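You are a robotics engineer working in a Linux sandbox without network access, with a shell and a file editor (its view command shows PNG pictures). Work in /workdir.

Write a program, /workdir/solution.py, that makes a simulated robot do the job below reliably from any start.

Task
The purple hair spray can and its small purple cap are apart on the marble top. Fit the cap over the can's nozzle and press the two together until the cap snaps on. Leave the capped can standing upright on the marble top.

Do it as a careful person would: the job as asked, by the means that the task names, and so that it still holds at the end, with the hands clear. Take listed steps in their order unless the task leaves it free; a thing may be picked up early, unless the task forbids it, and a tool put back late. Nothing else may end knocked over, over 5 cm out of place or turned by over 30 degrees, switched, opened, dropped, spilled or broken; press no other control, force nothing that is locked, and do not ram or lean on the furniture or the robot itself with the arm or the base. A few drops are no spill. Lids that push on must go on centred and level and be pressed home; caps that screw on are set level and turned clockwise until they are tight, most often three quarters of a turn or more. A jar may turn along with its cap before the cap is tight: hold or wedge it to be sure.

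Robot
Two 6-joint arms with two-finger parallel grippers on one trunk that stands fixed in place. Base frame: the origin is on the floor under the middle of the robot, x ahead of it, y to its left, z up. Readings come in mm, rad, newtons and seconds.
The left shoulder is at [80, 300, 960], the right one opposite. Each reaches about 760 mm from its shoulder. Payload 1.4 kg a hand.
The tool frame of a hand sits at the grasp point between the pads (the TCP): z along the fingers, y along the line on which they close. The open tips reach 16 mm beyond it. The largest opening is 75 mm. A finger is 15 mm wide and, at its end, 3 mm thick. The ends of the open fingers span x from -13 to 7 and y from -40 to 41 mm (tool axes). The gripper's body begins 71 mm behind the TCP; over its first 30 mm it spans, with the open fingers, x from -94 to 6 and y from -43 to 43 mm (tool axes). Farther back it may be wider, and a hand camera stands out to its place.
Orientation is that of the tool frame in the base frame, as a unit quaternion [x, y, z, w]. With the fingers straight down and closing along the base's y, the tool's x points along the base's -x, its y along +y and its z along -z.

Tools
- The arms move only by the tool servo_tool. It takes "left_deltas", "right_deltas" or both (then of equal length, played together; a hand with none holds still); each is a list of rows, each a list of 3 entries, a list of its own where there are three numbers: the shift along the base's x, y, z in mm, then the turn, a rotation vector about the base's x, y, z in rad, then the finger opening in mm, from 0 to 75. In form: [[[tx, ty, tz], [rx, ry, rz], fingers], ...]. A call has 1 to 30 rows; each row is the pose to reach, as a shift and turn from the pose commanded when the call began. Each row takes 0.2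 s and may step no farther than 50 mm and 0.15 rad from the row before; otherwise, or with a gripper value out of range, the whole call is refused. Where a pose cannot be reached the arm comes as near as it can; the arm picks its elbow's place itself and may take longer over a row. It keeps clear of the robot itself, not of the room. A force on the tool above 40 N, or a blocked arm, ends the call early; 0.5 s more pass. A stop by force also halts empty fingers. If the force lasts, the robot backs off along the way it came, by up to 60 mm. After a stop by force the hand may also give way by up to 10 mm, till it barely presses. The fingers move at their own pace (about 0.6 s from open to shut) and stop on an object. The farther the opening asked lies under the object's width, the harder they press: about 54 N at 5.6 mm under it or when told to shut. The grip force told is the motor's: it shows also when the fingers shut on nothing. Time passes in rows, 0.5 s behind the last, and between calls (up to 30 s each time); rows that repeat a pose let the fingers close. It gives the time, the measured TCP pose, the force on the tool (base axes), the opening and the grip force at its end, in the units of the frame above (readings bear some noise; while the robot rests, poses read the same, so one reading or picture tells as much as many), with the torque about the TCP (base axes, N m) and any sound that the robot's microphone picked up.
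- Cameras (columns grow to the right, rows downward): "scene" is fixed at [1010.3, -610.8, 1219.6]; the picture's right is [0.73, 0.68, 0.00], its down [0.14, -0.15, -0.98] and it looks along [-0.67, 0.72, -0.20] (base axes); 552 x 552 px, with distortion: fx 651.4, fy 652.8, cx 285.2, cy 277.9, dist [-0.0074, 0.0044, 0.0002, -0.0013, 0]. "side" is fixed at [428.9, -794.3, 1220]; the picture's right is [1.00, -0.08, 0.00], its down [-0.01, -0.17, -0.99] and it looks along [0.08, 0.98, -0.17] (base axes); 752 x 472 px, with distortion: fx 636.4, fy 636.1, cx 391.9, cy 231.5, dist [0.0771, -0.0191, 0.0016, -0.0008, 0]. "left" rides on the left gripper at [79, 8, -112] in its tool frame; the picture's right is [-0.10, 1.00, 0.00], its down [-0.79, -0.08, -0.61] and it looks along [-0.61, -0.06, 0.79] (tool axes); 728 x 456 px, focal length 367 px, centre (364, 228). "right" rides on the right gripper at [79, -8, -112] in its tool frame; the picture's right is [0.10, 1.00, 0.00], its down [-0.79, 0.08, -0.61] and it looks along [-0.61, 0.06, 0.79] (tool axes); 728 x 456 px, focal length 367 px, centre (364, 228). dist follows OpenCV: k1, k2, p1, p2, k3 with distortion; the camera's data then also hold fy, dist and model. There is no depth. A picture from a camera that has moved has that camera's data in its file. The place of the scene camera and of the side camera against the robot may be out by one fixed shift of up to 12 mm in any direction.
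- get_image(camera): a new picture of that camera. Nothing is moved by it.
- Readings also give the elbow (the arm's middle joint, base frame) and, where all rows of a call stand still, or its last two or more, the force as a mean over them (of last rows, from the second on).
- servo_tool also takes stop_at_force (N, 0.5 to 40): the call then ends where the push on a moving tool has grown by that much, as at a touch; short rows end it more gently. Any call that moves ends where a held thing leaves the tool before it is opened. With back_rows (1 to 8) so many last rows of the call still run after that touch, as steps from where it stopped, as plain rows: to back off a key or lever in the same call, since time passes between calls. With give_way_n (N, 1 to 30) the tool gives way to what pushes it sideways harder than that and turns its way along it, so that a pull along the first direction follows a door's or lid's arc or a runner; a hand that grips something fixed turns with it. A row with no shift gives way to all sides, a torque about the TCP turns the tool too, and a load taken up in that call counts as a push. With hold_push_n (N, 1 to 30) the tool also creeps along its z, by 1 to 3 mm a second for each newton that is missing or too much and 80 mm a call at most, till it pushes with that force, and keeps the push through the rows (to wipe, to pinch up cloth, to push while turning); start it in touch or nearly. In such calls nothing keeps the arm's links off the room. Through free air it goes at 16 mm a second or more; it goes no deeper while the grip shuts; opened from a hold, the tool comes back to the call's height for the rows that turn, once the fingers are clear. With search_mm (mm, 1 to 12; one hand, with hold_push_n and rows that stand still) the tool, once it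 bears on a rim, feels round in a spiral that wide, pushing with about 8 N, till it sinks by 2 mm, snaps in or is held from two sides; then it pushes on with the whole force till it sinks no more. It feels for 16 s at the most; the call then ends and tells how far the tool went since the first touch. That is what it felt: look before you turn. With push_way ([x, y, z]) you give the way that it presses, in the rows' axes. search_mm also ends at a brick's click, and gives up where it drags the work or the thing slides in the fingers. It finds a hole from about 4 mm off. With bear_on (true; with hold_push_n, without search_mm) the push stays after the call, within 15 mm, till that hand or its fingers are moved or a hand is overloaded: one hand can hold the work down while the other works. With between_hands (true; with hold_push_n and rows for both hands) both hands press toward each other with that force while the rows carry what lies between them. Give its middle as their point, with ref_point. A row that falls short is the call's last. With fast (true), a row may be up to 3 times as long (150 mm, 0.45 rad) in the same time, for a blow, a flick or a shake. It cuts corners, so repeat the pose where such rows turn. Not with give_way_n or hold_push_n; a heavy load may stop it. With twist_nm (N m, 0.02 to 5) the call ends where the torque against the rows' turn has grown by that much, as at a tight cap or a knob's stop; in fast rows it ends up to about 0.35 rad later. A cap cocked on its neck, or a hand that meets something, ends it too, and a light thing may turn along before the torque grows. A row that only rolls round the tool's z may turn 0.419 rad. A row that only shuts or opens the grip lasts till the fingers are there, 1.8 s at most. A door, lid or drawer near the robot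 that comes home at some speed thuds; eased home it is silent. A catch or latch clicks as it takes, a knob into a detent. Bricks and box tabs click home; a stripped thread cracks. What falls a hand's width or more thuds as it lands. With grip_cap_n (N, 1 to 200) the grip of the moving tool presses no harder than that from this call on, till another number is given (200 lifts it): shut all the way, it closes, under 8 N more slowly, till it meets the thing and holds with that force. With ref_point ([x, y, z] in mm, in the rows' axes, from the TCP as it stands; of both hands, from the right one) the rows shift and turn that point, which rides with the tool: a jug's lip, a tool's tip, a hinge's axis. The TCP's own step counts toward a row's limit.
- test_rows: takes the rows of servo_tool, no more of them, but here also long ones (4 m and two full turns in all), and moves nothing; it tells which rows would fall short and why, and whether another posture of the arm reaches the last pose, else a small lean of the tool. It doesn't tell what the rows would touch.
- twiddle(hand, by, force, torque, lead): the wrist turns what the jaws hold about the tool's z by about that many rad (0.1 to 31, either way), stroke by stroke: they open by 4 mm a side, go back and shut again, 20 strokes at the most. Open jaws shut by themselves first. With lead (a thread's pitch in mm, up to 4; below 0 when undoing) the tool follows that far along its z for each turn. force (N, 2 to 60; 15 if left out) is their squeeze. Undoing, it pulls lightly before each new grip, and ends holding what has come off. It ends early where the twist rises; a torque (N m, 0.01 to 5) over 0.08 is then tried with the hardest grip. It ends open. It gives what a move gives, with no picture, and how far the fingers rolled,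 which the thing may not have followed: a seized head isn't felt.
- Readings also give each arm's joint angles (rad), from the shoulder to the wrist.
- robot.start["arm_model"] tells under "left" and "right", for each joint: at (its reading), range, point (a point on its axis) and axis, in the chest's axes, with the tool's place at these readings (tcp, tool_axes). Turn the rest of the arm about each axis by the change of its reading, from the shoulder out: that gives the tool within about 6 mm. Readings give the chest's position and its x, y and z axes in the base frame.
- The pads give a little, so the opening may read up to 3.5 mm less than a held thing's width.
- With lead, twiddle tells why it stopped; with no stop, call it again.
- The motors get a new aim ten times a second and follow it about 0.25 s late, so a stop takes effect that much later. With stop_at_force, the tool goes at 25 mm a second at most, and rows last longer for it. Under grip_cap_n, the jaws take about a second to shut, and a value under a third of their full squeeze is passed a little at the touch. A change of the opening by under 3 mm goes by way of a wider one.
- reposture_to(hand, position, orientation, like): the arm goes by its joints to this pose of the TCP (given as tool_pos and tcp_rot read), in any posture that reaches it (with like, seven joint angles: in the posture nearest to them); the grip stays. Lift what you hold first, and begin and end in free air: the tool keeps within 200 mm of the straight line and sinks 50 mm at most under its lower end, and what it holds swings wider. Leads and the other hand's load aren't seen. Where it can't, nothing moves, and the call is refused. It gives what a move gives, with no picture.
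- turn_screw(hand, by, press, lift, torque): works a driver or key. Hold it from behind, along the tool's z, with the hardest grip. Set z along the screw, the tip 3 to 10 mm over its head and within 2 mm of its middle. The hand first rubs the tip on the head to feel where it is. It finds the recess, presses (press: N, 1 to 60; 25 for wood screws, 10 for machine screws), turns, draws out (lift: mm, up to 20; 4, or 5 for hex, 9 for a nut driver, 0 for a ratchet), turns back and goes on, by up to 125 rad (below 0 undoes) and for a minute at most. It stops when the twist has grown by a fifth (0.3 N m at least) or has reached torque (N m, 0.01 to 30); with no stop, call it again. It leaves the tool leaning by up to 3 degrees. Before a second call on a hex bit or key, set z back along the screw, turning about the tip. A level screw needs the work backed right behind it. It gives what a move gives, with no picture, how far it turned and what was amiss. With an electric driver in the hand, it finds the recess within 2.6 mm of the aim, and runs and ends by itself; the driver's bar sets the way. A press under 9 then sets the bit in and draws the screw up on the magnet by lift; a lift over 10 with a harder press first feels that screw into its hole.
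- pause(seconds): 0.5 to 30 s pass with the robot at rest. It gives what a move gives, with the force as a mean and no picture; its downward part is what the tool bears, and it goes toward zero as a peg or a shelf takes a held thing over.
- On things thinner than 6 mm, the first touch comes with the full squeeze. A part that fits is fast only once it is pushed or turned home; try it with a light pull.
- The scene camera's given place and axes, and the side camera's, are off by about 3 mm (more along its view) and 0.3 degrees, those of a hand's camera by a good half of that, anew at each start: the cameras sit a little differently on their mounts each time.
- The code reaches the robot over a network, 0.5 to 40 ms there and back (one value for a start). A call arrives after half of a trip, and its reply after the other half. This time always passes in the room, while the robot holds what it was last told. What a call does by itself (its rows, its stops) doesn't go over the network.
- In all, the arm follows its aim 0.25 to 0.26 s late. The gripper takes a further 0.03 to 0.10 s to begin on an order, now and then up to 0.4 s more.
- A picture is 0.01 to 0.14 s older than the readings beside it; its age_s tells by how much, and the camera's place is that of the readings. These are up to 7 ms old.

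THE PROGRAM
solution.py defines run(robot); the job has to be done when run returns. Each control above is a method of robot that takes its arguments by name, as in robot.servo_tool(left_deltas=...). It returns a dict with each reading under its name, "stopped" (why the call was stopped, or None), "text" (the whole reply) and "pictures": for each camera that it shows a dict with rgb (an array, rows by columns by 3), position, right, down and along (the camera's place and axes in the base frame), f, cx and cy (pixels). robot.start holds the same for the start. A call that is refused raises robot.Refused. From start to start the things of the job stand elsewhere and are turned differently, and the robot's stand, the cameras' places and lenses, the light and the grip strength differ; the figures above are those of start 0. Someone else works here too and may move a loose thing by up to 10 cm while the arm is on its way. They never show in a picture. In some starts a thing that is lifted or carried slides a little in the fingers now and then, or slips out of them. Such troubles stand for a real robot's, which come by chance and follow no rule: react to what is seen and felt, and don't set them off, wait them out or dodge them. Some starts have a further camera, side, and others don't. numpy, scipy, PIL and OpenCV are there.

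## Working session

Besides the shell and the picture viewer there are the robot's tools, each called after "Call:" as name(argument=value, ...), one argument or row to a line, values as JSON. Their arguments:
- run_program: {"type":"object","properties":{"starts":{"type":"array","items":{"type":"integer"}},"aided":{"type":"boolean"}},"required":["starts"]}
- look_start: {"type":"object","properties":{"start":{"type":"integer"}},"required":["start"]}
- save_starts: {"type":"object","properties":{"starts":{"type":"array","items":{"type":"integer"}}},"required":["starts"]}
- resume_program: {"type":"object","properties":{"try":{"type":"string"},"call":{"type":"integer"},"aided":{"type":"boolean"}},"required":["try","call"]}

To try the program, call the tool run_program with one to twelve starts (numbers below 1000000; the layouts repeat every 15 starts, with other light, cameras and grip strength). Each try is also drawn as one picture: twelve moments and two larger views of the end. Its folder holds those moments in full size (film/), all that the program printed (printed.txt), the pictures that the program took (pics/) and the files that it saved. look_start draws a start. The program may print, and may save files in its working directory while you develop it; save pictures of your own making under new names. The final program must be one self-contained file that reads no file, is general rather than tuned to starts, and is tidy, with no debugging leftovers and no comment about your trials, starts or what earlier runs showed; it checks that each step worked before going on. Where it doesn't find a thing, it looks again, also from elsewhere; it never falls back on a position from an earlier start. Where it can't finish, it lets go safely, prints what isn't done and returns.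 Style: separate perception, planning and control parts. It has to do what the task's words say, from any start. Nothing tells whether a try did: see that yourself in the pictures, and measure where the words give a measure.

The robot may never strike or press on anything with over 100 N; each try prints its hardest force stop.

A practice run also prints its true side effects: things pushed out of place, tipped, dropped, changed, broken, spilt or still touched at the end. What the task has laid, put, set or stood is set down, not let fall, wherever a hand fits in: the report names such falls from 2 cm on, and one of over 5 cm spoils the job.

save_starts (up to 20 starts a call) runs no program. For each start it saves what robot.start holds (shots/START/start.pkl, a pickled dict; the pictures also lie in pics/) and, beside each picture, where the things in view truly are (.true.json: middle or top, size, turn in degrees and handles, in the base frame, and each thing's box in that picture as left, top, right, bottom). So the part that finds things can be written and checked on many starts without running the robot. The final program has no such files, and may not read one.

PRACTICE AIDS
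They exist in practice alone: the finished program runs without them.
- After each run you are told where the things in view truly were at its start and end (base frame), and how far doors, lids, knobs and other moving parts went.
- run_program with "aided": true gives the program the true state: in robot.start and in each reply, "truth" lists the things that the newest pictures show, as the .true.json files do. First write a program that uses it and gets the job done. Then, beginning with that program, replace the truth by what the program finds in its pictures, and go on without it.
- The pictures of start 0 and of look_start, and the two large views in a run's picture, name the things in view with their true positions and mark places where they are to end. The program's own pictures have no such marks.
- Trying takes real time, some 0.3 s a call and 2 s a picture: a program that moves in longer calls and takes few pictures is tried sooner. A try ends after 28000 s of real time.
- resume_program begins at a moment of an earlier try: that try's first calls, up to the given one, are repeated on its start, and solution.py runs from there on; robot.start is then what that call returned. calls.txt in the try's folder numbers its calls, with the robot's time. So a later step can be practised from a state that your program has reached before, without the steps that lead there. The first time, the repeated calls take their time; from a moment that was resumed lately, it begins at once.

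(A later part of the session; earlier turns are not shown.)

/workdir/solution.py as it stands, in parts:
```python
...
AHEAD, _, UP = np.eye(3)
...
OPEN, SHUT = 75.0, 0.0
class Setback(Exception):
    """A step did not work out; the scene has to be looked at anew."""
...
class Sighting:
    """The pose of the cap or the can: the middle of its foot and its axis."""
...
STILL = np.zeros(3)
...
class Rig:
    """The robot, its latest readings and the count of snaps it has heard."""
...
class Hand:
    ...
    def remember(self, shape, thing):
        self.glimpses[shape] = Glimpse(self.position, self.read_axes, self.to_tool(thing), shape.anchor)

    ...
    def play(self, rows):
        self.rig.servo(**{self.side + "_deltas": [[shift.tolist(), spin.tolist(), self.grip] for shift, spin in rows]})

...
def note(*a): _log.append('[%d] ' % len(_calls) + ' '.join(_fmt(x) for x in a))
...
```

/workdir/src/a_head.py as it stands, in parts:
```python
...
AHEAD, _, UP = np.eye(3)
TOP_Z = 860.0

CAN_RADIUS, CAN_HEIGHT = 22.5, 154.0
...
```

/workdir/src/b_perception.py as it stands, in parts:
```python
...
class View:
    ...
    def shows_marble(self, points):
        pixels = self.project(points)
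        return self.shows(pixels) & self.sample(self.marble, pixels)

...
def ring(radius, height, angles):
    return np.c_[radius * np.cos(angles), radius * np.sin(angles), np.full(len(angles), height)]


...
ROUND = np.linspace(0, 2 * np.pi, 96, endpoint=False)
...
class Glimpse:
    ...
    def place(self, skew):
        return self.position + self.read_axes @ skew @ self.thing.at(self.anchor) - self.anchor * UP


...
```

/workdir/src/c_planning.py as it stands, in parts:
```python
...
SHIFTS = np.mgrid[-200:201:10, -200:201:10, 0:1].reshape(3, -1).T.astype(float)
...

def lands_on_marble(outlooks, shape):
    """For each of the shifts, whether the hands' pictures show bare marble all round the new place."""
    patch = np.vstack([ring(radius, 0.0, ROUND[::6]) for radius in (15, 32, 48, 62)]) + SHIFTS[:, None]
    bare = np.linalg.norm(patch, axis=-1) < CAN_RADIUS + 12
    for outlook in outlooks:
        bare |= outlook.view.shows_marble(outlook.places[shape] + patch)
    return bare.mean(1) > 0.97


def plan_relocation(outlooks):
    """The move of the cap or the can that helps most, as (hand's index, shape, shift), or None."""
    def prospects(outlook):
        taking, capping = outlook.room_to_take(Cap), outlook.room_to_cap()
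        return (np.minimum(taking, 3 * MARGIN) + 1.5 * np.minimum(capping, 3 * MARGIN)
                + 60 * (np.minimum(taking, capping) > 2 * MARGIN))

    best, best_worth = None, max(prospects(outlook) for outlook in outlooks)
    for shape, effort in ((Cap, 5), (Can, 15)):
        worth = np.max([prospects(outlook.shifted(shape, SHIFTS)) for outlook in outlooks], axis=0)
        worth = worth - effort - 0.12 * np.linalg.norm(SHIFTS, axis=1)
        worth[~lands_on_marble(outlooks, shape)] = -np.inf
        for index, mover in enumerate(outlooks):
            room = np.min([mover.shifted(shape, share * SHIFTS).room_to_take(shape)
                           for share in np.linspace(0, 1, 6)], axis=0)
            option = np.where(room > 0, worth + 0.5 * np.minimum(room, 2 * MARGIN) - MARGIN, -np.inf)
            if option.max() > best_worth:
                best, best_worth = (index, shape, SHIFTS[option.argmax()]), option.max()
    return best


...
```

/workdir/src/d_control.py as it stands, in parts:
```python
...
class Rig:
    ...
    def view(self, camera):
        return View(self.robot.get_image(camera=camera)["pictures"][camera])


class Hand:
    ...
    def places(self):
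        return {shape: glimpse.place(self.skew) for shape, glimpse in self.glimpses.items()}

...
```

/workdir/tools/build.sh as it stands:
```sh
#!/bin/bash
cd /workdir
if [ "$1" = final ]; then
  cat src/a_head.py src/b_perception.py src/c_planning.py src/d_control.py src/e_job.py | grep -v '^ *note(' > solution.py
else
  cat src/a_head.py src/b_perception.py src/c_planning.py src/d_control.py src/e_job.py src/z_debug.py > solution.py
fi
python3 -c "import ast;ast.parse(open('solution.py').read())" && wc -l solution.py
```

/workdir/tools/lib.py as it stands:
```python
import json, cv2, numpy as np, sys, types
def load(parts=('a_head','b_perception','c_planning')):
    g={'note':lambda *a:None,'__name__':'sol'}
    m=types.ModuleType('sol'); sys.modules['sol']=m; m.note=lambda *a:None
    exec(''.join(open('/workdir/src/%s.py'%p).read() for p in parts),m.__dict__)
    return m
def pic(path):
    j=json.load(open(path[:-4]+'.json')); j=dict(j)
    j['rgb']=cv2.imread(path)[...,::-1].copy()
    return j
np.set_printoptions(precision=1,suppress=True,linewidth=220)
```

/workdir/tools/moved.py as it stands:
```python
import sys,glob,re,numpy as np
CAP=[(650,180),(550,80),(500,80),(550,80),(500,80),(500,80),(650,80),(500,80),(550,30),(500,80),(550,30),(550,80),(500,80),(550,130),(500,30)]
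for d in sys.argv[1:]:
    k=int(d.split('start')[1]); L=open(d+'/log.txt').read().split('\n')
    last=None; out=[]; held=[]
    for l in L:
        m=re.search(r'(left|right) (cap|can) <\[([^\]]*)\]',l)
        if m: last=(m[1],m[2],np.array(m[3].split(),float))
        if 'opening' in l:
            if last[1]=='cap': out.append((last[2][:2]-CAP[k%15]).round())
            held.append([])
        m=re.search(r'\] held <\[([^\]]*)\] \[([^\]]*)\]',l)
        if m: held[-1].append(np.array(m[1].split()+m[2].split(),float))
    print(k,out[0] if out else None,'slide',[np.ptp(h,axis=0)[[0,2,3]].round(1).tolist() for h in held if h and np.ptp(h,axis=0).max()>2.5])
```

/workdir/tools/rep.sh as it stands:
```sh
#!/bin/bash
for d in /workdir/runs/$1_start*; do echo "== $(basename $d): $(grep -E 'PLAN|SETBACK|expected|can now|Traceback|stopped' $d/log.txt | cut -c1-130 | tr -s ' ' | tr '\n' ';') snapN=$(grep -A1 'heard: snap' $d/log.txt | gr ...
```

View /workdir/view/m.png

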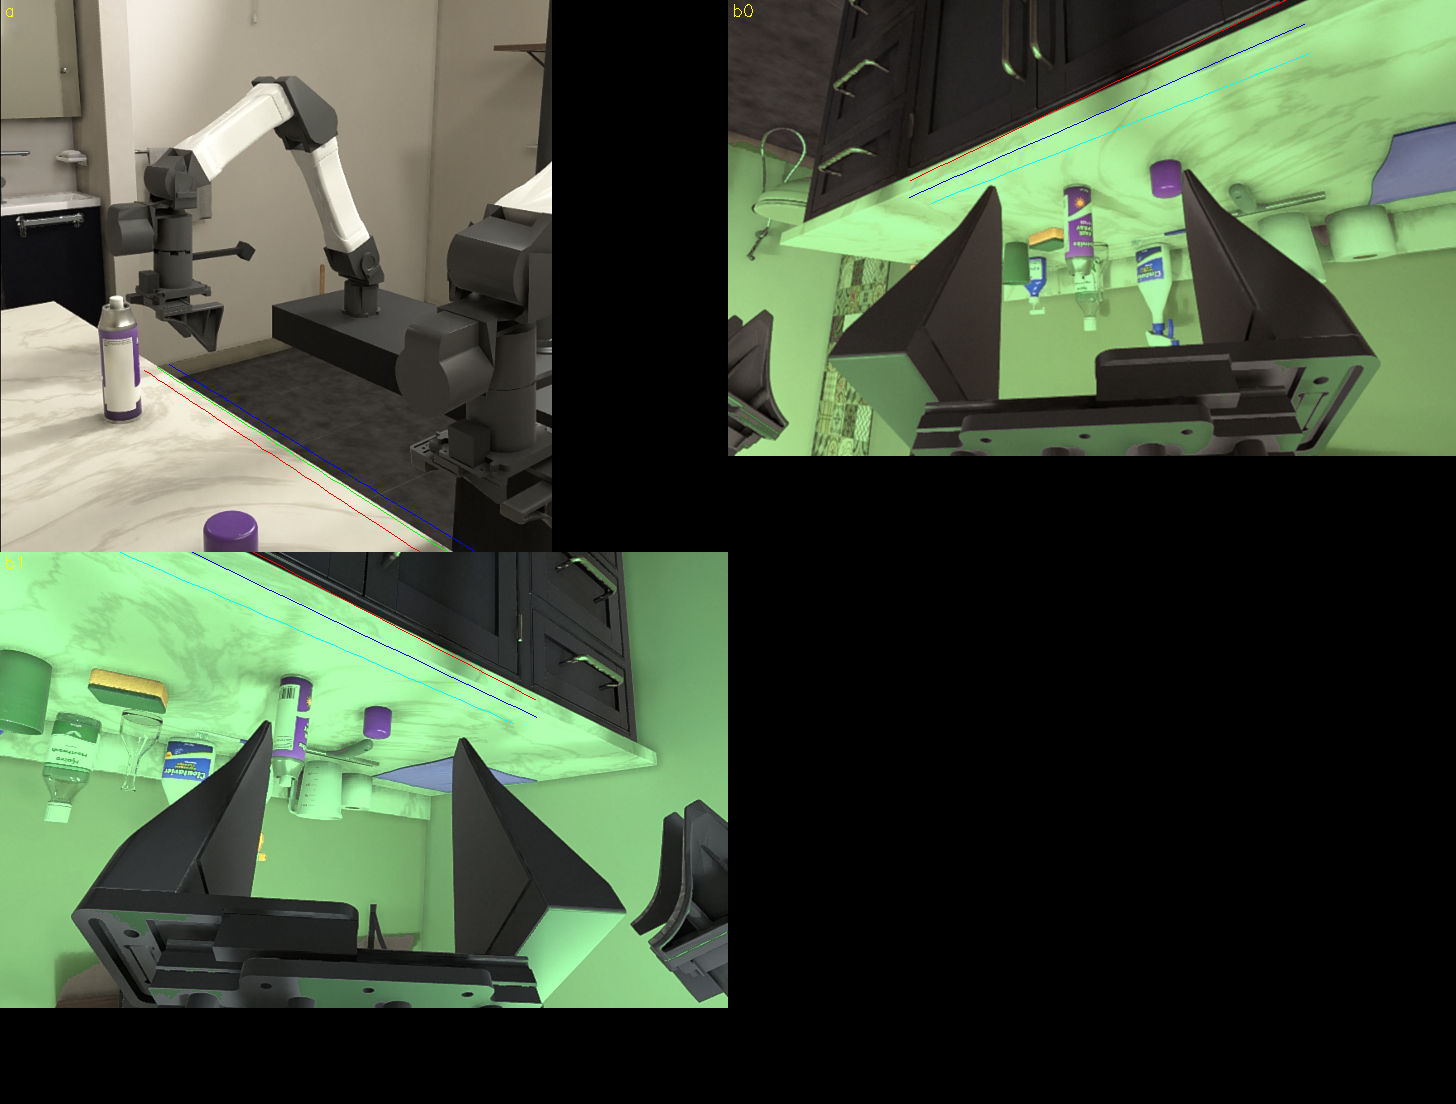

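```bash
cd /workdir && python3 - <<'EOF'
s=open('src/c_planning.py').read()
old=s[s.index("def lands_on_marble"):s.index("def plan_relocation")]
new='''def lands_on_marble(outlooks, shape):
    """For each of the shifts, whether the hands' pictures show bare marble all round the new place.

    The slab's front face is marble too, so the outer ring is also tested at the slab's underside.
    """
    rings = ((15, 0.0), (32, 0.0), (48, 0.0), (62, 0.0), (62, -SLAB))
    patch = np.vstack([ring(radius, height, ROUND[::6]) for radius, height in rings]) + SHIFTS[:, None]
    bare = np.linalg.norm(patch, axis=-1) < CAN_RADIUS + 12
    for outlook in outlooks:
        bare |= outlook.view.shows_marble(outlook.places[shape] + patch)
    return bare.mean(1) > 0.98


'''
s=s.replace(old,new)
open('src/c_planning.py','w').write(s)
s=open('src/a_head.py').read()
s=s.replace("TOP_Z = 860.0\n","TOP_Z, SLAB = 860.0, 33.0  # height and thickness of the marble top\n")
open('src/a_head.py','w').write(s)
EOF
python3 tools/replay.py runs/008* runs/009* runs/010* runs/011* 2>&1 | grep -v None; python3 tools/replay.py runs/*start{0,6,105,111,120,126,135} 2>&1 | grep None
```

```text
008_start0 left cap [-110. -100.    0.] (array([533.9,  80.2, 870. ]), 'rooms after', [-80.4, 37.2])
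008_start6 right can [-100.   60.    0.] (array([532.9,   7.7, 861.9]), 'rooms after', [23.5, -89.1])
009_start103 right can [-70.  10.   0.] (array([546.2,  10.7, 865.7]), 'rooms after', [35.1, -15.7])
009_start104 left cap [-40.  40.   0.] (array([458. ,  57.5, 869.4]), 'rooms after', [2.8, 39.1])
009_start105 left cap [-100.  -90.    0.] (array([547.1,  86.5, 870.4]), 'rooms after', [-85.0, 36.2])
009_start111 right can [-100.   70.    0.] (array([531.3,  17.9, 857.4]), 'rooms after', [14.7, -97.6])
runs/010_start116 AssertionError()
010_start118 right can [-80.   0.   0.] (array([533.2,  -4.6, 856.8]), 'rooms after', [41.4, -13.5])
010_start120 left cap [-110. -110.    0.] (array([532. ,  67.9, 868.6]), 'rooms after', [-71.0, 33.6])
011_start126 right can [-100.   60.    0.] (array([535.8,  10.7, 860.3]), 'rooms after', [20.7, -89.1])
011_start133 right can [-90.   0.   0.] (array([525.1,  -3.7, 862.3]), 'rooms after', [38.4, -20.8])
011_start135 right can [-50. 120.   0.] (array([548.9, -27.4, 856.2]), 'rooms after', [37.1, -115.6])
```

```bash
cd /workdir && tools/build.sh
```

```text
1009 solution.py
```

Call:
run_program(
  starts=[141,150,156,1003,2017,3344,40506,51234,77777,123456,654321,900001],
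)

```text
start 141: the program ran to its end; ended at 120 s after 121 calls; force stops 0; side effects: none; picture: runs/012_start141/film.png
truly, at the start (base frame, mm): hair spray can middle [639.0, -70.0, 937.0], turned -153.0 degrees; lid middle [650.0, 80.0, 881.0], turned -90.0 degrees; top left drawer middle [726.0, 475.0, 693.0], slid to -0.0 (shut 0.0, open 420.0); sponge middle [820.0, -270.0, 876.0]
truly, at the end (base frame, mm): hair spray can middle [539.0, 8.0, 937.0], turned -142.0 degrees; lid middle [539.0, 8.0, 1004.0], turned -101.0 degrees
truly, parts that move: top left drawer slides from 0 (shut) to 420 (open) mm: -0 at the start, -0 to -0 on the way, -0 at the end; left cupboard door turns from 0 (shut) to 105 (open) degrees: 0 at the start, 0 to 0 on the way, 0 at the end
Done: the cap has snapped on and the can stands upright.

start 150: the program ran to its end; ended at 91 s after 93 calls; force stops 0; side effects: none; picture: runs/012_start150/film.png
truly, at the start (base frame, mm): hair spray can middle [594.0, -154.0, 937.0], turned -88.0 degrees; lid middle [650.0, 180.0, 881.0], turned -90.0 degrees; top right drawer middle [726.0, -465.0, 693.0], slid to 0.0 (shut 0.0, open 420.0); sponge middle [820.0, -170.0, 876.0]; plastic cup middle [840.0, -300.0, 910.0], turned -90.0 degrees
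truly, at the end (base frame, mm): hair spray can middle [595.0, -154.0, 937.0], turned -88.0 degrees; lid middle [595.0, -154.0, 1004.0], turned -131.0 degrees
truly, parts that move: top right drawer slides from 0 (shut) to 420 (open) mm: 0 at the start, 0 to 0 on the way, 0 at the end; left cupboard door turns from 0 (shut) to 105 (open) degrees: 0 at the start, 0 to 0 on the way, 0 at the end; top left drawer slides from 0 (shut) to 420 (open) mm: -0 at the start, -0 to -0 on the way, -0 at the end
Done: the cap has snapped on and the can stands upright.

start 156: the program ran to its end; ended at 89 s after 93 calls; force stops 0; side effects: none; picture: runs/012_start156/film.png
truly, at the start (base frame, mm): hair spray can middle [639.0, -70.0, 937.0], turned -153.0 degrees; lid middle [650.0, 80.0, 881.0], turned -90.0 degrees; top left drawer middle [726.0, 475.0, 693.0], slid to -0.0 (shut 0.0, open 420.0); sponge middle [820.0, -270.0, 876.0]
truly, at the end (base frame, mm): hair spray can middle [534.0, -3.0, 937.0], turned -143.0 degrees; lid middle [534.0, -3.0, 1004.0], turned -101.0 degrees
truly, parts that move: top left drawer slides from 0 (shut) to 420 (open) mm: -0 at the start, -0 to -0 on the way, -0 at the end; left cupboard door turns from 0 (shut) to 105 (open) degrees: 0 at the start, 0 to 0 on the way, 0 at the end
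Done: the cap has snapped on and the can stands upright.

start 1003: the program ran to its end; ended at 83 s after 86 calls; force stops 0; side effects: none; picture: runs/012_start1003/film.png
truly, at the start (base frame, mm): hair spray can middle [616.0, -3.0, 937.0], turned -48.0 degrees; lid middle [550.0, 130.0, 881.0], turned -90.0 degrees; sponge middle [720.0, -220.0, 876.0]; plastic cup middle [740.0, -350.0, 910.0], turned -90.0 degrees; top right drawer middle [626.0, -515.0, 693.0], slid to 0.0 (shut 0.0, open 420.0); top left drawer middle [626.0, 525.0, 693.0], slid to -0.0 (shut 0.0, open 420.0); squeegee middle [770.0, 200.0, 872.0], turned -90.0 degrees; left cupboard door middle [421.0, 156.0, 462.0], turned to 0.0 degrees (shut 0.0, open 105.0)
truly, at the end (base frame, mm): hair spray can middle [522.0, -5.0, 937.0], turned -43.0 degrees; lid middle [522.0, -5.0, 1004.0], turned -107.0 degrees
truly, parts that move: top right drawer slides from 0 (shut) to 420 (open) mm: 0 at the start, 0 to 0 on the way, 0 at the end; top left drawer slides from 0 (shut) to 420 (open) mm: -0 at the start, -0 to -0 on the way, -0 at the end; left cupboard door turns from 0 (shut) to 105 (open) degrees: 0 at the start, 0 to 0 on the way, 0 at the end; bathroom spray trigger turns from 0 (shut) to 20 (open) degrees: -0 at the start, -0 to -0 on the way, -0 at the end; glass spray trigger turns from 0 (shut) to 20 (open) degrees: -0 at the start, -0 to -0 on the way, -0 at the end
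Done: the cap has snapped on and the can stands upright.

start 2017: the program ran to its end; ended at 59 s after 61 calls; force stops 0; side effects: none; picture: runs/012_start2017/film.png
truly, at the start (base frame, mm): hair spray can middle [568.0, -32.0, 937.0], turned -164.0 degrees; lid middle [500.0, 80.0, 881.0], turned -90.0 degrees; sponge middle [670.0, -270.0, 876.0]; top left drawer middle [576.0, 475.0, 693.0], slid to -0.0 (shut 0.0, open 420.0); top right drawer middle [576.0, -565.0, 693.0], slid to 0.0 (shut 0.0, open 420.0); squeegee middle [720.0, 150.0, 872.0], turned -90.0 degrees; microfibre cloth middle [761.0, 509.0, 863.0], its own corners [[595.0, 679.0, 863.0], [593.0, 355.0, 863.0], [916.0, 347.0, 865.0], [918.0, 670.0, 863.0]], 100% lying open; right cupboard door middle [371.0, -196.0, 462.0], turned to 0.0 degrees (shut 0.0, open 105.0); bud vase middle [830.0, -250.0, 935.0], turned -90.0 degrees
truly, at the end (base frame, mm): hair spray can middle [567.0, -33.0, 937.0], turned -164.0 degrees; lid middle [567.0, -33.0, 1004.0], turned -97.0 degrees; sponge middle [670.0, -270.0, 876.0]
truly, parts that move: top left drawer slides from 0 (shut) to 420 (open) mm: -0 at the start, -0 to -0 on the way, -0 at the end; top right drawer slides from 0 (shut) to 420 (open) mm: 0 at the start, 0 to 0 on the way, 0 at the end; right cupboard door turns from 0 (shut) to 105 (open) degrees: 0 at the start, 0 to 0 on the way, 0 at the end; left cupboard door turns from 0 (shut) to 105 (open) degrees: 0 at the start, 0 to 0 on the way, 0 at the end; glass spray trigger turns from 0 (shut) to 20 (open) degrees: -0 at the start, -0 to -0 on the way, -0 at the end; bathroom spray trigger turns from 0 (shut) to 20 (open) degrees: -0 at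 the start, -0 to -0 on the way, -0 at the end
Done: the cap has snapped on and the can stands upright.

start 3344: the program ran to its end; ended at 63 s after 68 calls; force stops 0; side effects: none; picture: runs/012_start3344/film.png
truly, at the start (base frame, mm): hair spray can middle [523.0, -70.0, 937.0], turned 148.0 degrees; sponge middle [670.0, -320.0, 876.0]; lid middle [500.0, 30.0, 881.0], turned -90.0 degrees; top left drawer middle [576.0, 425.0, 693.0], slid to -0.0 (shut 0.0, open 420.0); plastic cup middle [690.0, -450.0, 910.0], turned -90.0 degrees; squeegee middle [720.0, 100.0, 872.0], turned -90.0 degrees; microfibre cloth middle [761.0, 459.0, 863.0], its own corners [[595.0, 629.0, 863.0], [593.0, 305.0, 863.0], [916.0, 297.0, 865.0], [918.0, 620.0, 863.0]], 100% lying open; right cupboard door middle [371.0, -246.0, 462.0], turned to 0.0 degrees (shut 0.0, open 105.0); bud vase middle [830.0, -300.0, 935.0], turned -90.0 degrees
truly, at the end (base frame, mm): hair spray can middle [520.0, -66.0, 937.0], turned 148.0 degrees; lid middle [520.0, -66.0, 1004.0], turned -97.0 degrees; sponge middle [670.0, -320.0, 876.0]
truly, parts that move: top left drawer slides from 0 (shut) to 420 (open) mm: -0 at the start, -0 to -0 on the way, -0 at the end; right cupboard door turns from 0 (shut) to 105 (open) degrees: 0 at the start, 0 to 0 on the way, 0 at the end; left cupboard door turns from 0 (shut) to 105 (open) degrees: 0 at the start, 0 to 0 on the way, 0 at the end; glass spray trigger turns from 0 (shut) to 20 (open) degrees: -0 at the start, -0 to -0 on the way, -0 at the end; bathroom spray trigger turns from 0 (shut) to 20 (open) degrees: -0 at the start, -0 to -0 on the way, -0 at the end
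Done: the cap has snapped on and the can stands upright.

start 40506: the program ran to its end; ended at 99 s after 101 calls; force stops 0; side effects: none; picture: runs/012_start40506/film.png
truly, at the start (base frame, mm): hair spray can middle [639.0, -70.0, 937.0], turned -153.0 degrees; lid middle [650.0, 80.0, 881.0], turned -90.0 degrees; top left drawer middle [726.0, 475.0, 693.0], slid to -0.0 (shut 0.0, open 420.0)
truly, at the end (base frame, mm): hair spray can middle [532.0, -13.0, 937.0], turned -143.0 degrees; lid middle [532.0, -13.0, 1004.0], turned -103.0 degrees
truly, parts that move: top left drawer slides from 0 (shut) to 420 (open) mm: -0 at the start, -0 to -0 on the way, -0 at the end; left cupboard door turns from 0 (shut) to 105 (open) degrees: 0 at the start, 0 to 0 on the way, 0 at the end
Done: the cap has snapped on and the can stands upright.

start 51234: the program ran to its end; ended at 71 s after 76 calls; force stops 0; side effects: none; picture: runs/012_start51234/film.png
truly, at the start (base frame, mm): hair spray can middle [473.0, -131.0, 937.0], turned 84.0 degrees; lid middle [500.0, 80.0, 881.0], turned -90.0 degrees; squeegee middle [720.0, 150.0, 872.0], turned -90.0 degrees; microfibre cloth middle [761.0, 509.0, 863.0], its own corners [[595.0, 679.0, 863.0], [593.0, 355.0, 863.0], [916.0, 347.0, 865.0], [918.0, 670.0, 863.0]], 100% lying open; right cupboard door middle [371.0, -196.0, 462.0], turned to 0.0 degrees (shut 0.0, open 105.0)
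truly, at the end (base frame, mm): hair spray can middle [474.0, -131.0, 937.0], turned 84.0 degrees; lid middle [474.0, -131.0, 1004.0], turned -108.0 degrees; sponge middle [670.0, -270.0, 876.0]
truly, parts that move: right cupboard door turns from 0 (shut) to 105 (open) degrees: 0 at the start, 0 to 0 on the way, 0 at the end; left cupboard door turns from 0 (shut) to 105 (open) degrees: 0 at the start, 0 to 0 on the way, 0 at the end; glass spray trigger turns from 0 (shut) to 20 (open) degrees: -0 at the start, -0 to -0 on the way, -0 at the end
Done: the cap has snapped on and the can stands upright.

start 77777: the program ran to its end; ended at 58 s after 62 calls; force stops 0; side effects: none; picture: runs/012_start77777/film.png
truly, at the start (base frame, mm): hair spray can middle [560.0, -73.0, 937.0], turned 126.0 degrees; lid middle [500.0, 80.0, 881.0], turned -90.0 degrees; sponge middle [670.0, -270.0, 876.0]; top left drawer middle [576.0, 475.0, 693.0], slid to -0.0 (shut 0.0, open 420.0); top right drawer middle [576.0, -565.0, 693.0], slid to 0.0 (shut 0.0, open 420.0); squeegee middle [720.0, 150.0, 872.0], turned -90.0 degrees; microfibre cloth middle [761.0, 509.0, 863.0], its own corners [[595.0, 679.0, 863.0], [593.0, 355.0, 863.0], [916.0, 347.0, 865.0], [918.0, 670.0, 863.0]], 100% lying open; bud vase middle [830.0, -250.0, 935.0], turned -90.0 degrees; right cupboard door middle [371.0, -196.0, 462.0], turned to 0.0 degrees (shut 0.0, open 105.0)
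truly, at the end (base frame, mm): hair spray can middle [558.0, -74.0, 937.0], turned 127.0 degrees; lid middle [558.0, -74.0, 1004.0], turned -104.0 degrees; sponge middle [670.0, -270.0, 876.0]
truly, parts that move: top left drawer slides from 0 (shut) to 420 (open) mm: -0 at the start, -0 to -0 on the way, -0 at the end; top right drawer slides from 0 (shut) to 420 (open) mm: 0 at the start, 0 to 0 on the way, 0 at the end; right cupboard door turns from 0 (shut) to 105 (open) degrees: 0 at the start, 0 to 0 on the way, 0 at the end; left cupboard door turns from 0 (shut) to 105 (open) degrees: 0 at the start, 0 to 0 on the way, 0 at the end; glass spray trigger turns from 0 (shut) to 20 (open) degrees: -0 at the start, -0 to -0 on the way, -0 at the end; bathroom spray trigger turns from 0 (shut) to 20 (open) degrees: -0 at the start, -0 to -0 on the way, -0 at the end
Done: the cap has snapped on and the can stands upright.

start 123456: the program ran to its end; ended at 93 s after 97 calls; force stops 0; side effects: none; picture: runs/012_start123456/film.png
truly, at the start (base frame, mm): hair spray can middle [639.0, -70.0, 937.0], turned -153.0 degrees; lid middle [650.0, 80.0, 881.0], turned -90.0 degrees; top left drawer middle [726.0, 475.0, 693.0], slid to -0.0 (shut 0.0, open 420.0); sponge middle [820.0, -270.0, 876.0]
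truly, at the end (base frame, mm): hair spray can middle [530.0, -11.0, 937.0], turned -144.0 degrees; lid middle [530.0, -11.0, 1004.0], turned -102.0 degrees
truly, parts that move: top left drawer slides from 0 (shut) to 420 (open) mm: -0 at the start, -0 to -0 on the way, -0 at the end; left cupboard door turns from 0 (shut) to 105 (open) degrees: 0 at the start, 0 to 0 on the way, 0 at the end
Done: the cap has snapped on and the can stands upright.

start 654321: the program ran to its end; ended at 85 s after 86 calls; force stops 0; side effects: none; picture: runs/012_start654321/film.png
truly, at the start (base frame, mm): hair spray can middle [639.0, -70.0, 937.0], turned -153.0 degrees; lid middle [650.0, 80.0, 881.0], turned -90.0 degrees; top left drawer middle [726.0, 475.0, 693.0], slid to -0.0 (shut 0.0, open 420.0); sponge middle [820.0, -270.0, 876.0]
truly, at the end (base frame, mm): hair spray can middle [542.0, -18.0, 937.0], turned -145.0 degrees; lid middle [542.0, -18.0, 1004.0], turned -102.0 degrees
truly, parts that move: top left drawer slides from 0 (shut) to 420 (open) mm: -0 at the start, -0 to -0 on the way, -0 at the end; left cupboard door turns from 0 (shut) to 105 (open) degrees: 0 at the start, 0 to 0 on the way, 0 at the end
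Done: the cap has snapped on and the can stands upright.

start 900001: the program ran to its end; ended at 60 s after 61 calls; force stops 0; side effects: none; picture: runs/012_start900001/film.png
truly, at the start (base frame, mm): hair spray can middle [497.0, -210.0, 937.0], turned -66.0 degrees; lid middle [550.0, 80.0, 881.0], turned -90.0 degrees; sponge middle [720.0, -270.0, 876.0]; top left drawer middle [626.0, 475.0, 693.0], slid to -0.0 (shut 0.0, open 420.0); plastic cup middle [740.0, -400.0, 910.0], turned -90.0 degrees; top right drawer middle [626.0, -565.0, 693.0], slid to 0.0 (shut 0.0, open 420.0); squeegee middle [770.0, 150.0, 872.0], turned -90.0 degrees; right cupboard door middle [421.0, -196.0, 462.0], turned to 0.0 degrees (shut 0.0, open 105.0)
truly, at the end (base frame, mm): hair spray can middle [498.0, -210.0, 937.0], turned -66.0 degrees; lid middle [498.0, -210.0, 1004.0], turned -116.0 degrees; sponge middle [720.0, -270.0, 876.0]
truly, parts that move: top left drawer slides from 0 (shut) to 420 (open) mm: -0 at the start, -0 to -0 on the way, -0 at the end; top right drawer slides from 0 (shut) to 420 (open) mm: 0 at the start, 0 to 0 on the way, 0 at the end; right cupboard door turns from 0 (shut) to 105 (open) degrees: 0 at the start, 0 to 0 on the way, 0 at the end; left cupboard door turns from 0 (shut) to 105 (open) degrees: 0 at the start, 0 to 0 on the way, 0 at the end
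Done: the cap has snapped on and the can stands upright.
```

```bash
cd /workdir && tools/rep.sh 012; python3 tools/moved.py runs/012*; cut -c1-200 runs/012_start141/log.txt | grep -v 'find\|press' | head -80
```

```text
== 012_start1003: [8] PLAN right can [-90. 0. 0.];[34] PLAN left cap None; snapN=8 
== 012_start123456: [8] PLAN right can [-100. 60. 0.];[40] PLAN left cap None; snapN=14 
== 012_start141: [8] PLAN right can [-100. 80. 0.];[37] PLAN left cap [10. 40. 0.];[67] PLAN left cap None; snapN=14 
== 012_start150: [8] PLAN left cap [-100. -100. 0.];[36] PLAN right cap None; snapN=10 
== 012_start156: [8] PLAN right can [-100. 70. 0.];[37] PLAN left cap None; snapN=12 
== 012_start2017: [8] PLAN right cap None; snapN=12 
== 012_start3344: [8] PLAN left cap None; snapN=12 
== 012_start40506: [8] PLAN right can [-100. 60. 0.];[41] PLAN left cap None; snapN=16 
== 012_start51234: [14] PLAN right cap None; snapN=14 
== 012_start654321: [8] PLAN right can [-90. 50. 0.];[36] PLAN left cap None; snapN=12 
== 012_start77777: [8] PLAN right cap None; snapN=10 
== 012_start900001: [8] PLAN right cap None; snapN=12 
1003 [-1. -5.] slide []
123456 [-3. -5.] slide [[3.0, 3.0, 1.3]]
141 [-5. -1.] slide [[5.0, 4.8, 0.5]]
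150 [-5. -4.] slide [[3.8, 3.9, 0.1], [1.6, 3.2, 2.7]]
156 [-3. -4.] slide [[4.8, 4.3, 0.6]]
2017 [  5. -11.] slide []
3344 [-10.  -3.] slide [[2.7, 1.9, 1.5]]
40506 [-5. -2.] slide []
51234 [-5. -2.] slide []
654321 [-3. -4.] slide [[4.1, 3.4, 0.4]]
77777 [-10.  12.] slide []
900001 [-5.  8.] slide []
[6] left can <[628.  -95.4 873.1] [-0.1  0.1] q0.97 c0.97> skew [1.4 3.5 0. ] tcp [ 280.4  168.2 1063.4]
[6]    on can None [627.7 -95.2 994.9]
[8] right can <[633.5 -48.3 855.1] [-0. -0.] q0.96 c0.96> skew [-0.5  0.3 -0. ] tcp [ 280.1 -166.7 1062.8]
[8]    on can None [633.4 -48.4 976.9]
[8] rooms [array([ 37.6,   9.2, -87.4,   0. ]), array([-42.1,  68.5, -26.3,   0. ])]
[8] PLAN right can [-100.   80.    0.]
[11] right can <[641.8 -62.5 860. ] [0.  0.1] q1.00 c1.00> skew [ 0.4  0.5 -0.1] tcp [ 480.1 -117.2  971.7]
[13] right can <[643.5 -73.3 860. ] [-0.3 -0.1] q1.00 c0.74> skew [ 0.4  0.7 -3.5] tcp [552.  -97.7 968.9]
[15] right can <[642.7 -73.2 860.6] [-0.3 -0.1] q1.00 c0.58> skew [ 0.4  0.7 -3.4] tcp [603.2 -89.6 959. ]
[17] right can <[641.9 -73.4 860.6] [0.  0.1] q1.00 c0.50> skew [ 0.4  0.6 -3.3] tcp [643.9 -73.7 951.2]
[19] opening 46.60
[22] held <[73.2  2.  46.5] [-48.9  -0.9 -29.8] q0.87 c0.43> 46.60
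[24] held <[78.2  0.9 41.7] [-49.4  -0.3 -29. ] q0.59 c0.29> 46.60
[31] left can <[529.1  -7.6 870.8] [-0.2  0.1] q0.93 c0.93> skew [1.5 4.4 0. ] tcp [ 287.5  170.6 1066.6]
[31]    on can None [528.6  -7.4 992.6]
[33] right can <[541.8   5.3 856.8] [-0.1 -0.1] q0.87 c0.87> skew [-1.   0.4 -3.3] tcp [ 291.2 -182.1 1065.7]
[33]    on can None [541.6   5.2 978.6]
[35]    on can None [541.6   5.2 978.6]
[37]    on can None [541.6   5.2 978.6]
[37] rooms [array([ 1.3, 82.5, 49.5,  0. ]), array([-99.7, 100.1,  29.6,   0. ])]
[37] PLAN left cap [10. 40.  0.]
[40] left cap <[641.2  69.3 872.7] [-0.1  0. ] q1.00 c1.00> skew [ 0.8  5.  -0.1] tcp [488.  127.2 976.8]
[42] left cap <[642.6  76.3 874.3] [-0.1  0. ] q1.00 c1.00> skew [0.7 4.9 2.2] tcp [550.2 104.9 948.2]
[46] left cap <[643.2  80.4 873.7] [ 5.5 -2.3] q0.78 c0.78> skew [0.5 4.5 3.8] tcp [603.5  92.2 923.1]
[49] left cap <[645.1  78.6 874.9] [-0.1 -0.2] q0.93 c0.93> skew [0.4 4.3 3.5] tcp [646.8  79.1 896.7]
[51] opening 46.80
[54] held <[18.5  0.8 14.9] [-42.   -0.2 -38.9] q0.72 c0.72> 46.80
[56] held <[18.4  1.  14.6] [-42.1  -0.2 -38.9] q0.71 c0.71> 46.80
[61] left can <[539.5   6.7 871. ] [-0.1  0. ] q0.93 c0.93> skew [1.  4.6 3.6] tcp [ 294.8  187.4 1069.4]
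[61]    on can None [539.2   6.8 992.8]
[63] right can <[541.9   5.9 857. ] [0. 0.] q0.88 c0.88> skew [-0.9  0.2 -3.3] tcp [ 280.4 -161.7 1066.2]
[63]    on can None [541.9   5.9 978.8]
[65]    on can None [541.9   5.9 978.8]
[67]    on can None [541.9   5.9 978.8]
[67] rooms [array([ 39.4, 106.2,  47.9,   0. ]), array([-80.2, 123.7,  28.5,   0. ])]
[67] PLAN left cap None
[70] left cap <[654.3 120.9 872.3] [-0.2  0.1] q1.00 c1.00> skew [0.2 5.2 3.4] tcp [496.7 172.9 976.1]
[72] left cap <[651.9 117.1 874.2] [-0.  0.] q1.00 c1.00> skew [0.3 5.1 2. ] tcp [561.4 149.3 949.6]
[74] left cap <[650.3 116.9 874. ] [ 6.2 -2. ] q0.81 c0.81> skew [-0.   4.6  1.7] tcp [612.9 128.  926.1]
[76] left cap <[653.4 116.3 874.8] [ 0.3 -0.2] q0.95 c0.95> skew [-0.2  4.3  1.9] tcp [655.1 115.7 900.1]
[78] opening 46.80
[80] held <[18.1  1.3 14.5] [-42.2  -0.3 -38.8] q0.72 c0.72> 46.80
[83] held <[18.1  0.9 14.9] [-42.1   0.  -38.8] q0.78 c0.78> 46.80
[83] left can <[532.8   1.1 877.4] [-0.2  0.3] q0.83 c0.41> skew [1.5 4.  2. ] tcp [ 455.9   52.3 1069.6]
[86] held <[18.   1.1 14.5] [-42.2  -0.2 -38.8] q0.77 c0.77> 46.80
[86] left can <[532.    0.6 877. ] [0.1 0. ] q0.83 c0.41> skew [1.6 4.  1.4] tcp [ 496.2   24.4 1068.8]
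[88] held <[18.1  1.2 14.6] [-42.   -0.2 -38.9] q0.76 c0.76> 46.80
[88] left can <[532.4   1.3 877.3] [0.  0.1] q0.83 c0.41> skew [1.6 3.9 1.8] tcp [ 515.     8.7 1063.6]
[95] held <[18.4  0.5 14.1] [-41.9  -0.1 -39.1] q0.70 c0.70> 46.80
[95] 148 <[534.3   2.7 877.9] [ 0. -0.] q0.83 c0.41> rel [  1.3   2.  146.7]
[99] held <[17.6  1.1 14.1] [-42.   -0.2 -39. ] q0.75 c0.75> 46.80
[99] 138 <[535.3   3.3 878.2] [-0.1 -0.1] q0.89 c0.45> rel [ -0.4   0.5 138.5]
[104]    move_to missed [ 0.1 -0.9  1.2] [-0.1 -0.  -0. ]
[105] held <[17.9  0.7 14.3] [-42.2   0.1 -38.8] q0.78 c0.78> 46.80
[105] 130 <[535.1   3.4 877.3] [-0.1 -0.1] q0.87 c0.43> rel [  0.4  -0.5 129.4]
[114]   ! servo_tool None ['heard: snap']
[119] left can <[534.9   0.4 870.9] [-0.1  0. ] q0.95 c0.95> skew [1.6 4.3 1.8] tcp [ 279.2  163.4 1060.2]
[119]    on can <[534.7   0.7 993.1] [ 0.6 -0.5] q1.00 c1.00> [534.7   0.4 992.7]
[121] right can <[540.8   7.7 855.6] [-0. -0.] q0.89 c0.89> skew [-1.   0.3 -3.3] tcp [ 278.1 -159.8 1065.9]
[121]    on can <[543.4   9.4 977.3] [ 0.1 -0.2] q1.00 c1.00> [540.7   7.6 977.4]
[121] rooms [array([ 67.2, 142.9,  48.1,   1. ]), array([ 48.6, 124.7,  30.1,   1. ])]
```

```bash
cd /workdir && cat > src/z_fault.py <<'EOF'

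# ---- practice only: injected faults, chosen by layout (needs aided) ----
_CANS = [(594,-154),(497,-210),(560,-73),(482,-209),(539,-108),(561,-40),(639,-70),(568,-32),(459,-98),(473,-131),(533,-154),(583,-231),(489,-159),(616,-3),(523,-70)]
def _once(cls, name, before=None, after=None, instead=None, when=lambda *a: True):
    old = getattr(cls, name); state = []
    def new(*a, **k):
        if state or not when(*a): return old(*a, **k)
        state.append(1); note('FAULT at', name)
        if before: before(*a)
        r = instead(*a) if instead else old(*a, **k)
        if after: after(*a)
        return r
    setattr(cls, name, new)
def _drop(job, hand, *a):
    hand.grip = 55.0; hand.play([(STILL, STILL)] * 3); hand.grip = SHUT; hand.play([(STILL, STILL)] * 4)
    raise Setback('injected: slipped out')
def _fail(*a): raise Setback('injected')
def _move(shape, d):
    def f(job, hand, *a):
        for h in job.hands:
            h.remember(shape, Sighting(h.places[shape] + np.array(d, float), UP))
    return f
def _deaf(job, hand):
    old = Rig.servo
    def servo(s, **k):
        n = s.snaps
        try: old(s, **k)
        finally: s.snaps = n
    Rig.servo = servo
_F = {
 'drop_low': lambda: _once(Job, 'bring_to_can', before=_drop),
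 'drop_high': lambda: _once(Job, 'close_in_on_can', before=_drop),
 'drop_over_can': lambda: _once(Job, 'lower_onto_can', before=_drop),
 'drop_can': lambda: _once(Job, 'set_down', before=_drop, when=lambda j, h: h.load.shape is Can),
 'fail_high': lambda: _once(Job, 'lower_onto_can', before=_fail),
 'fail_on_can': lambda: _once(Job, 'press_on', before=_fail),
 'deaf': lambda: _once(Job, 'press_on', before=_deaf),
 'no_press': lambda: _once(Hand, 'press_down', instead=lambda *a: None),
 'cap_moved': lambda: _once(Job, 'take', before=_move(Cap, (-50, 70, 0))),
 'can_moved': lambda: _once(Job, 'bring_to_can', before=_move(Can, (-40, -80, 0))),
 'can_moved2': lambda: _once(Job, 'bring_to_can', before=_move(Can, (-60, 20, 0))),
 'can_moved_late': lambda: _once(Job, 'lower_onto_can', before=_move(Can, (-30, 40, 0))),
}
_run2 = run
def run(robot):
    t = robot.start['truth']; t = t['things'] if isinstance(t, dict) else t
    c = [x for x in t if x['name'] == 'hair spray can'][0]['centre']
    n = int(np.argmin([np.hypot(c[0] - a, c[1] - b) for a, b in _CANS]))
    print('FAULT', _PLAN.get(n))
    for f in _PLAN.get(n, '').split(): _F[f]()
    _run2(robot)
EOF
cat > tools/fault.sh <<'EOF'
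#!/bin/bash
cd /workdir; tools/build.sh; cat src/z_fault.py >> solution.py; echo "_PLAN = $1" >> solution.py
EOF
chmod +x tools/fault.sh; tools/fault.sh "{1:'drop_low',2:'drop_high',3:'fail_high',4:'fail_on_can',5:'deaf',7:'no_press',8:'cap_moved',9:'can_moved',10:'can_moved2',11:'can_moved_late',12:'drop_over_can',13:'drop_can'}"
```

```text
1009 solution.py
```

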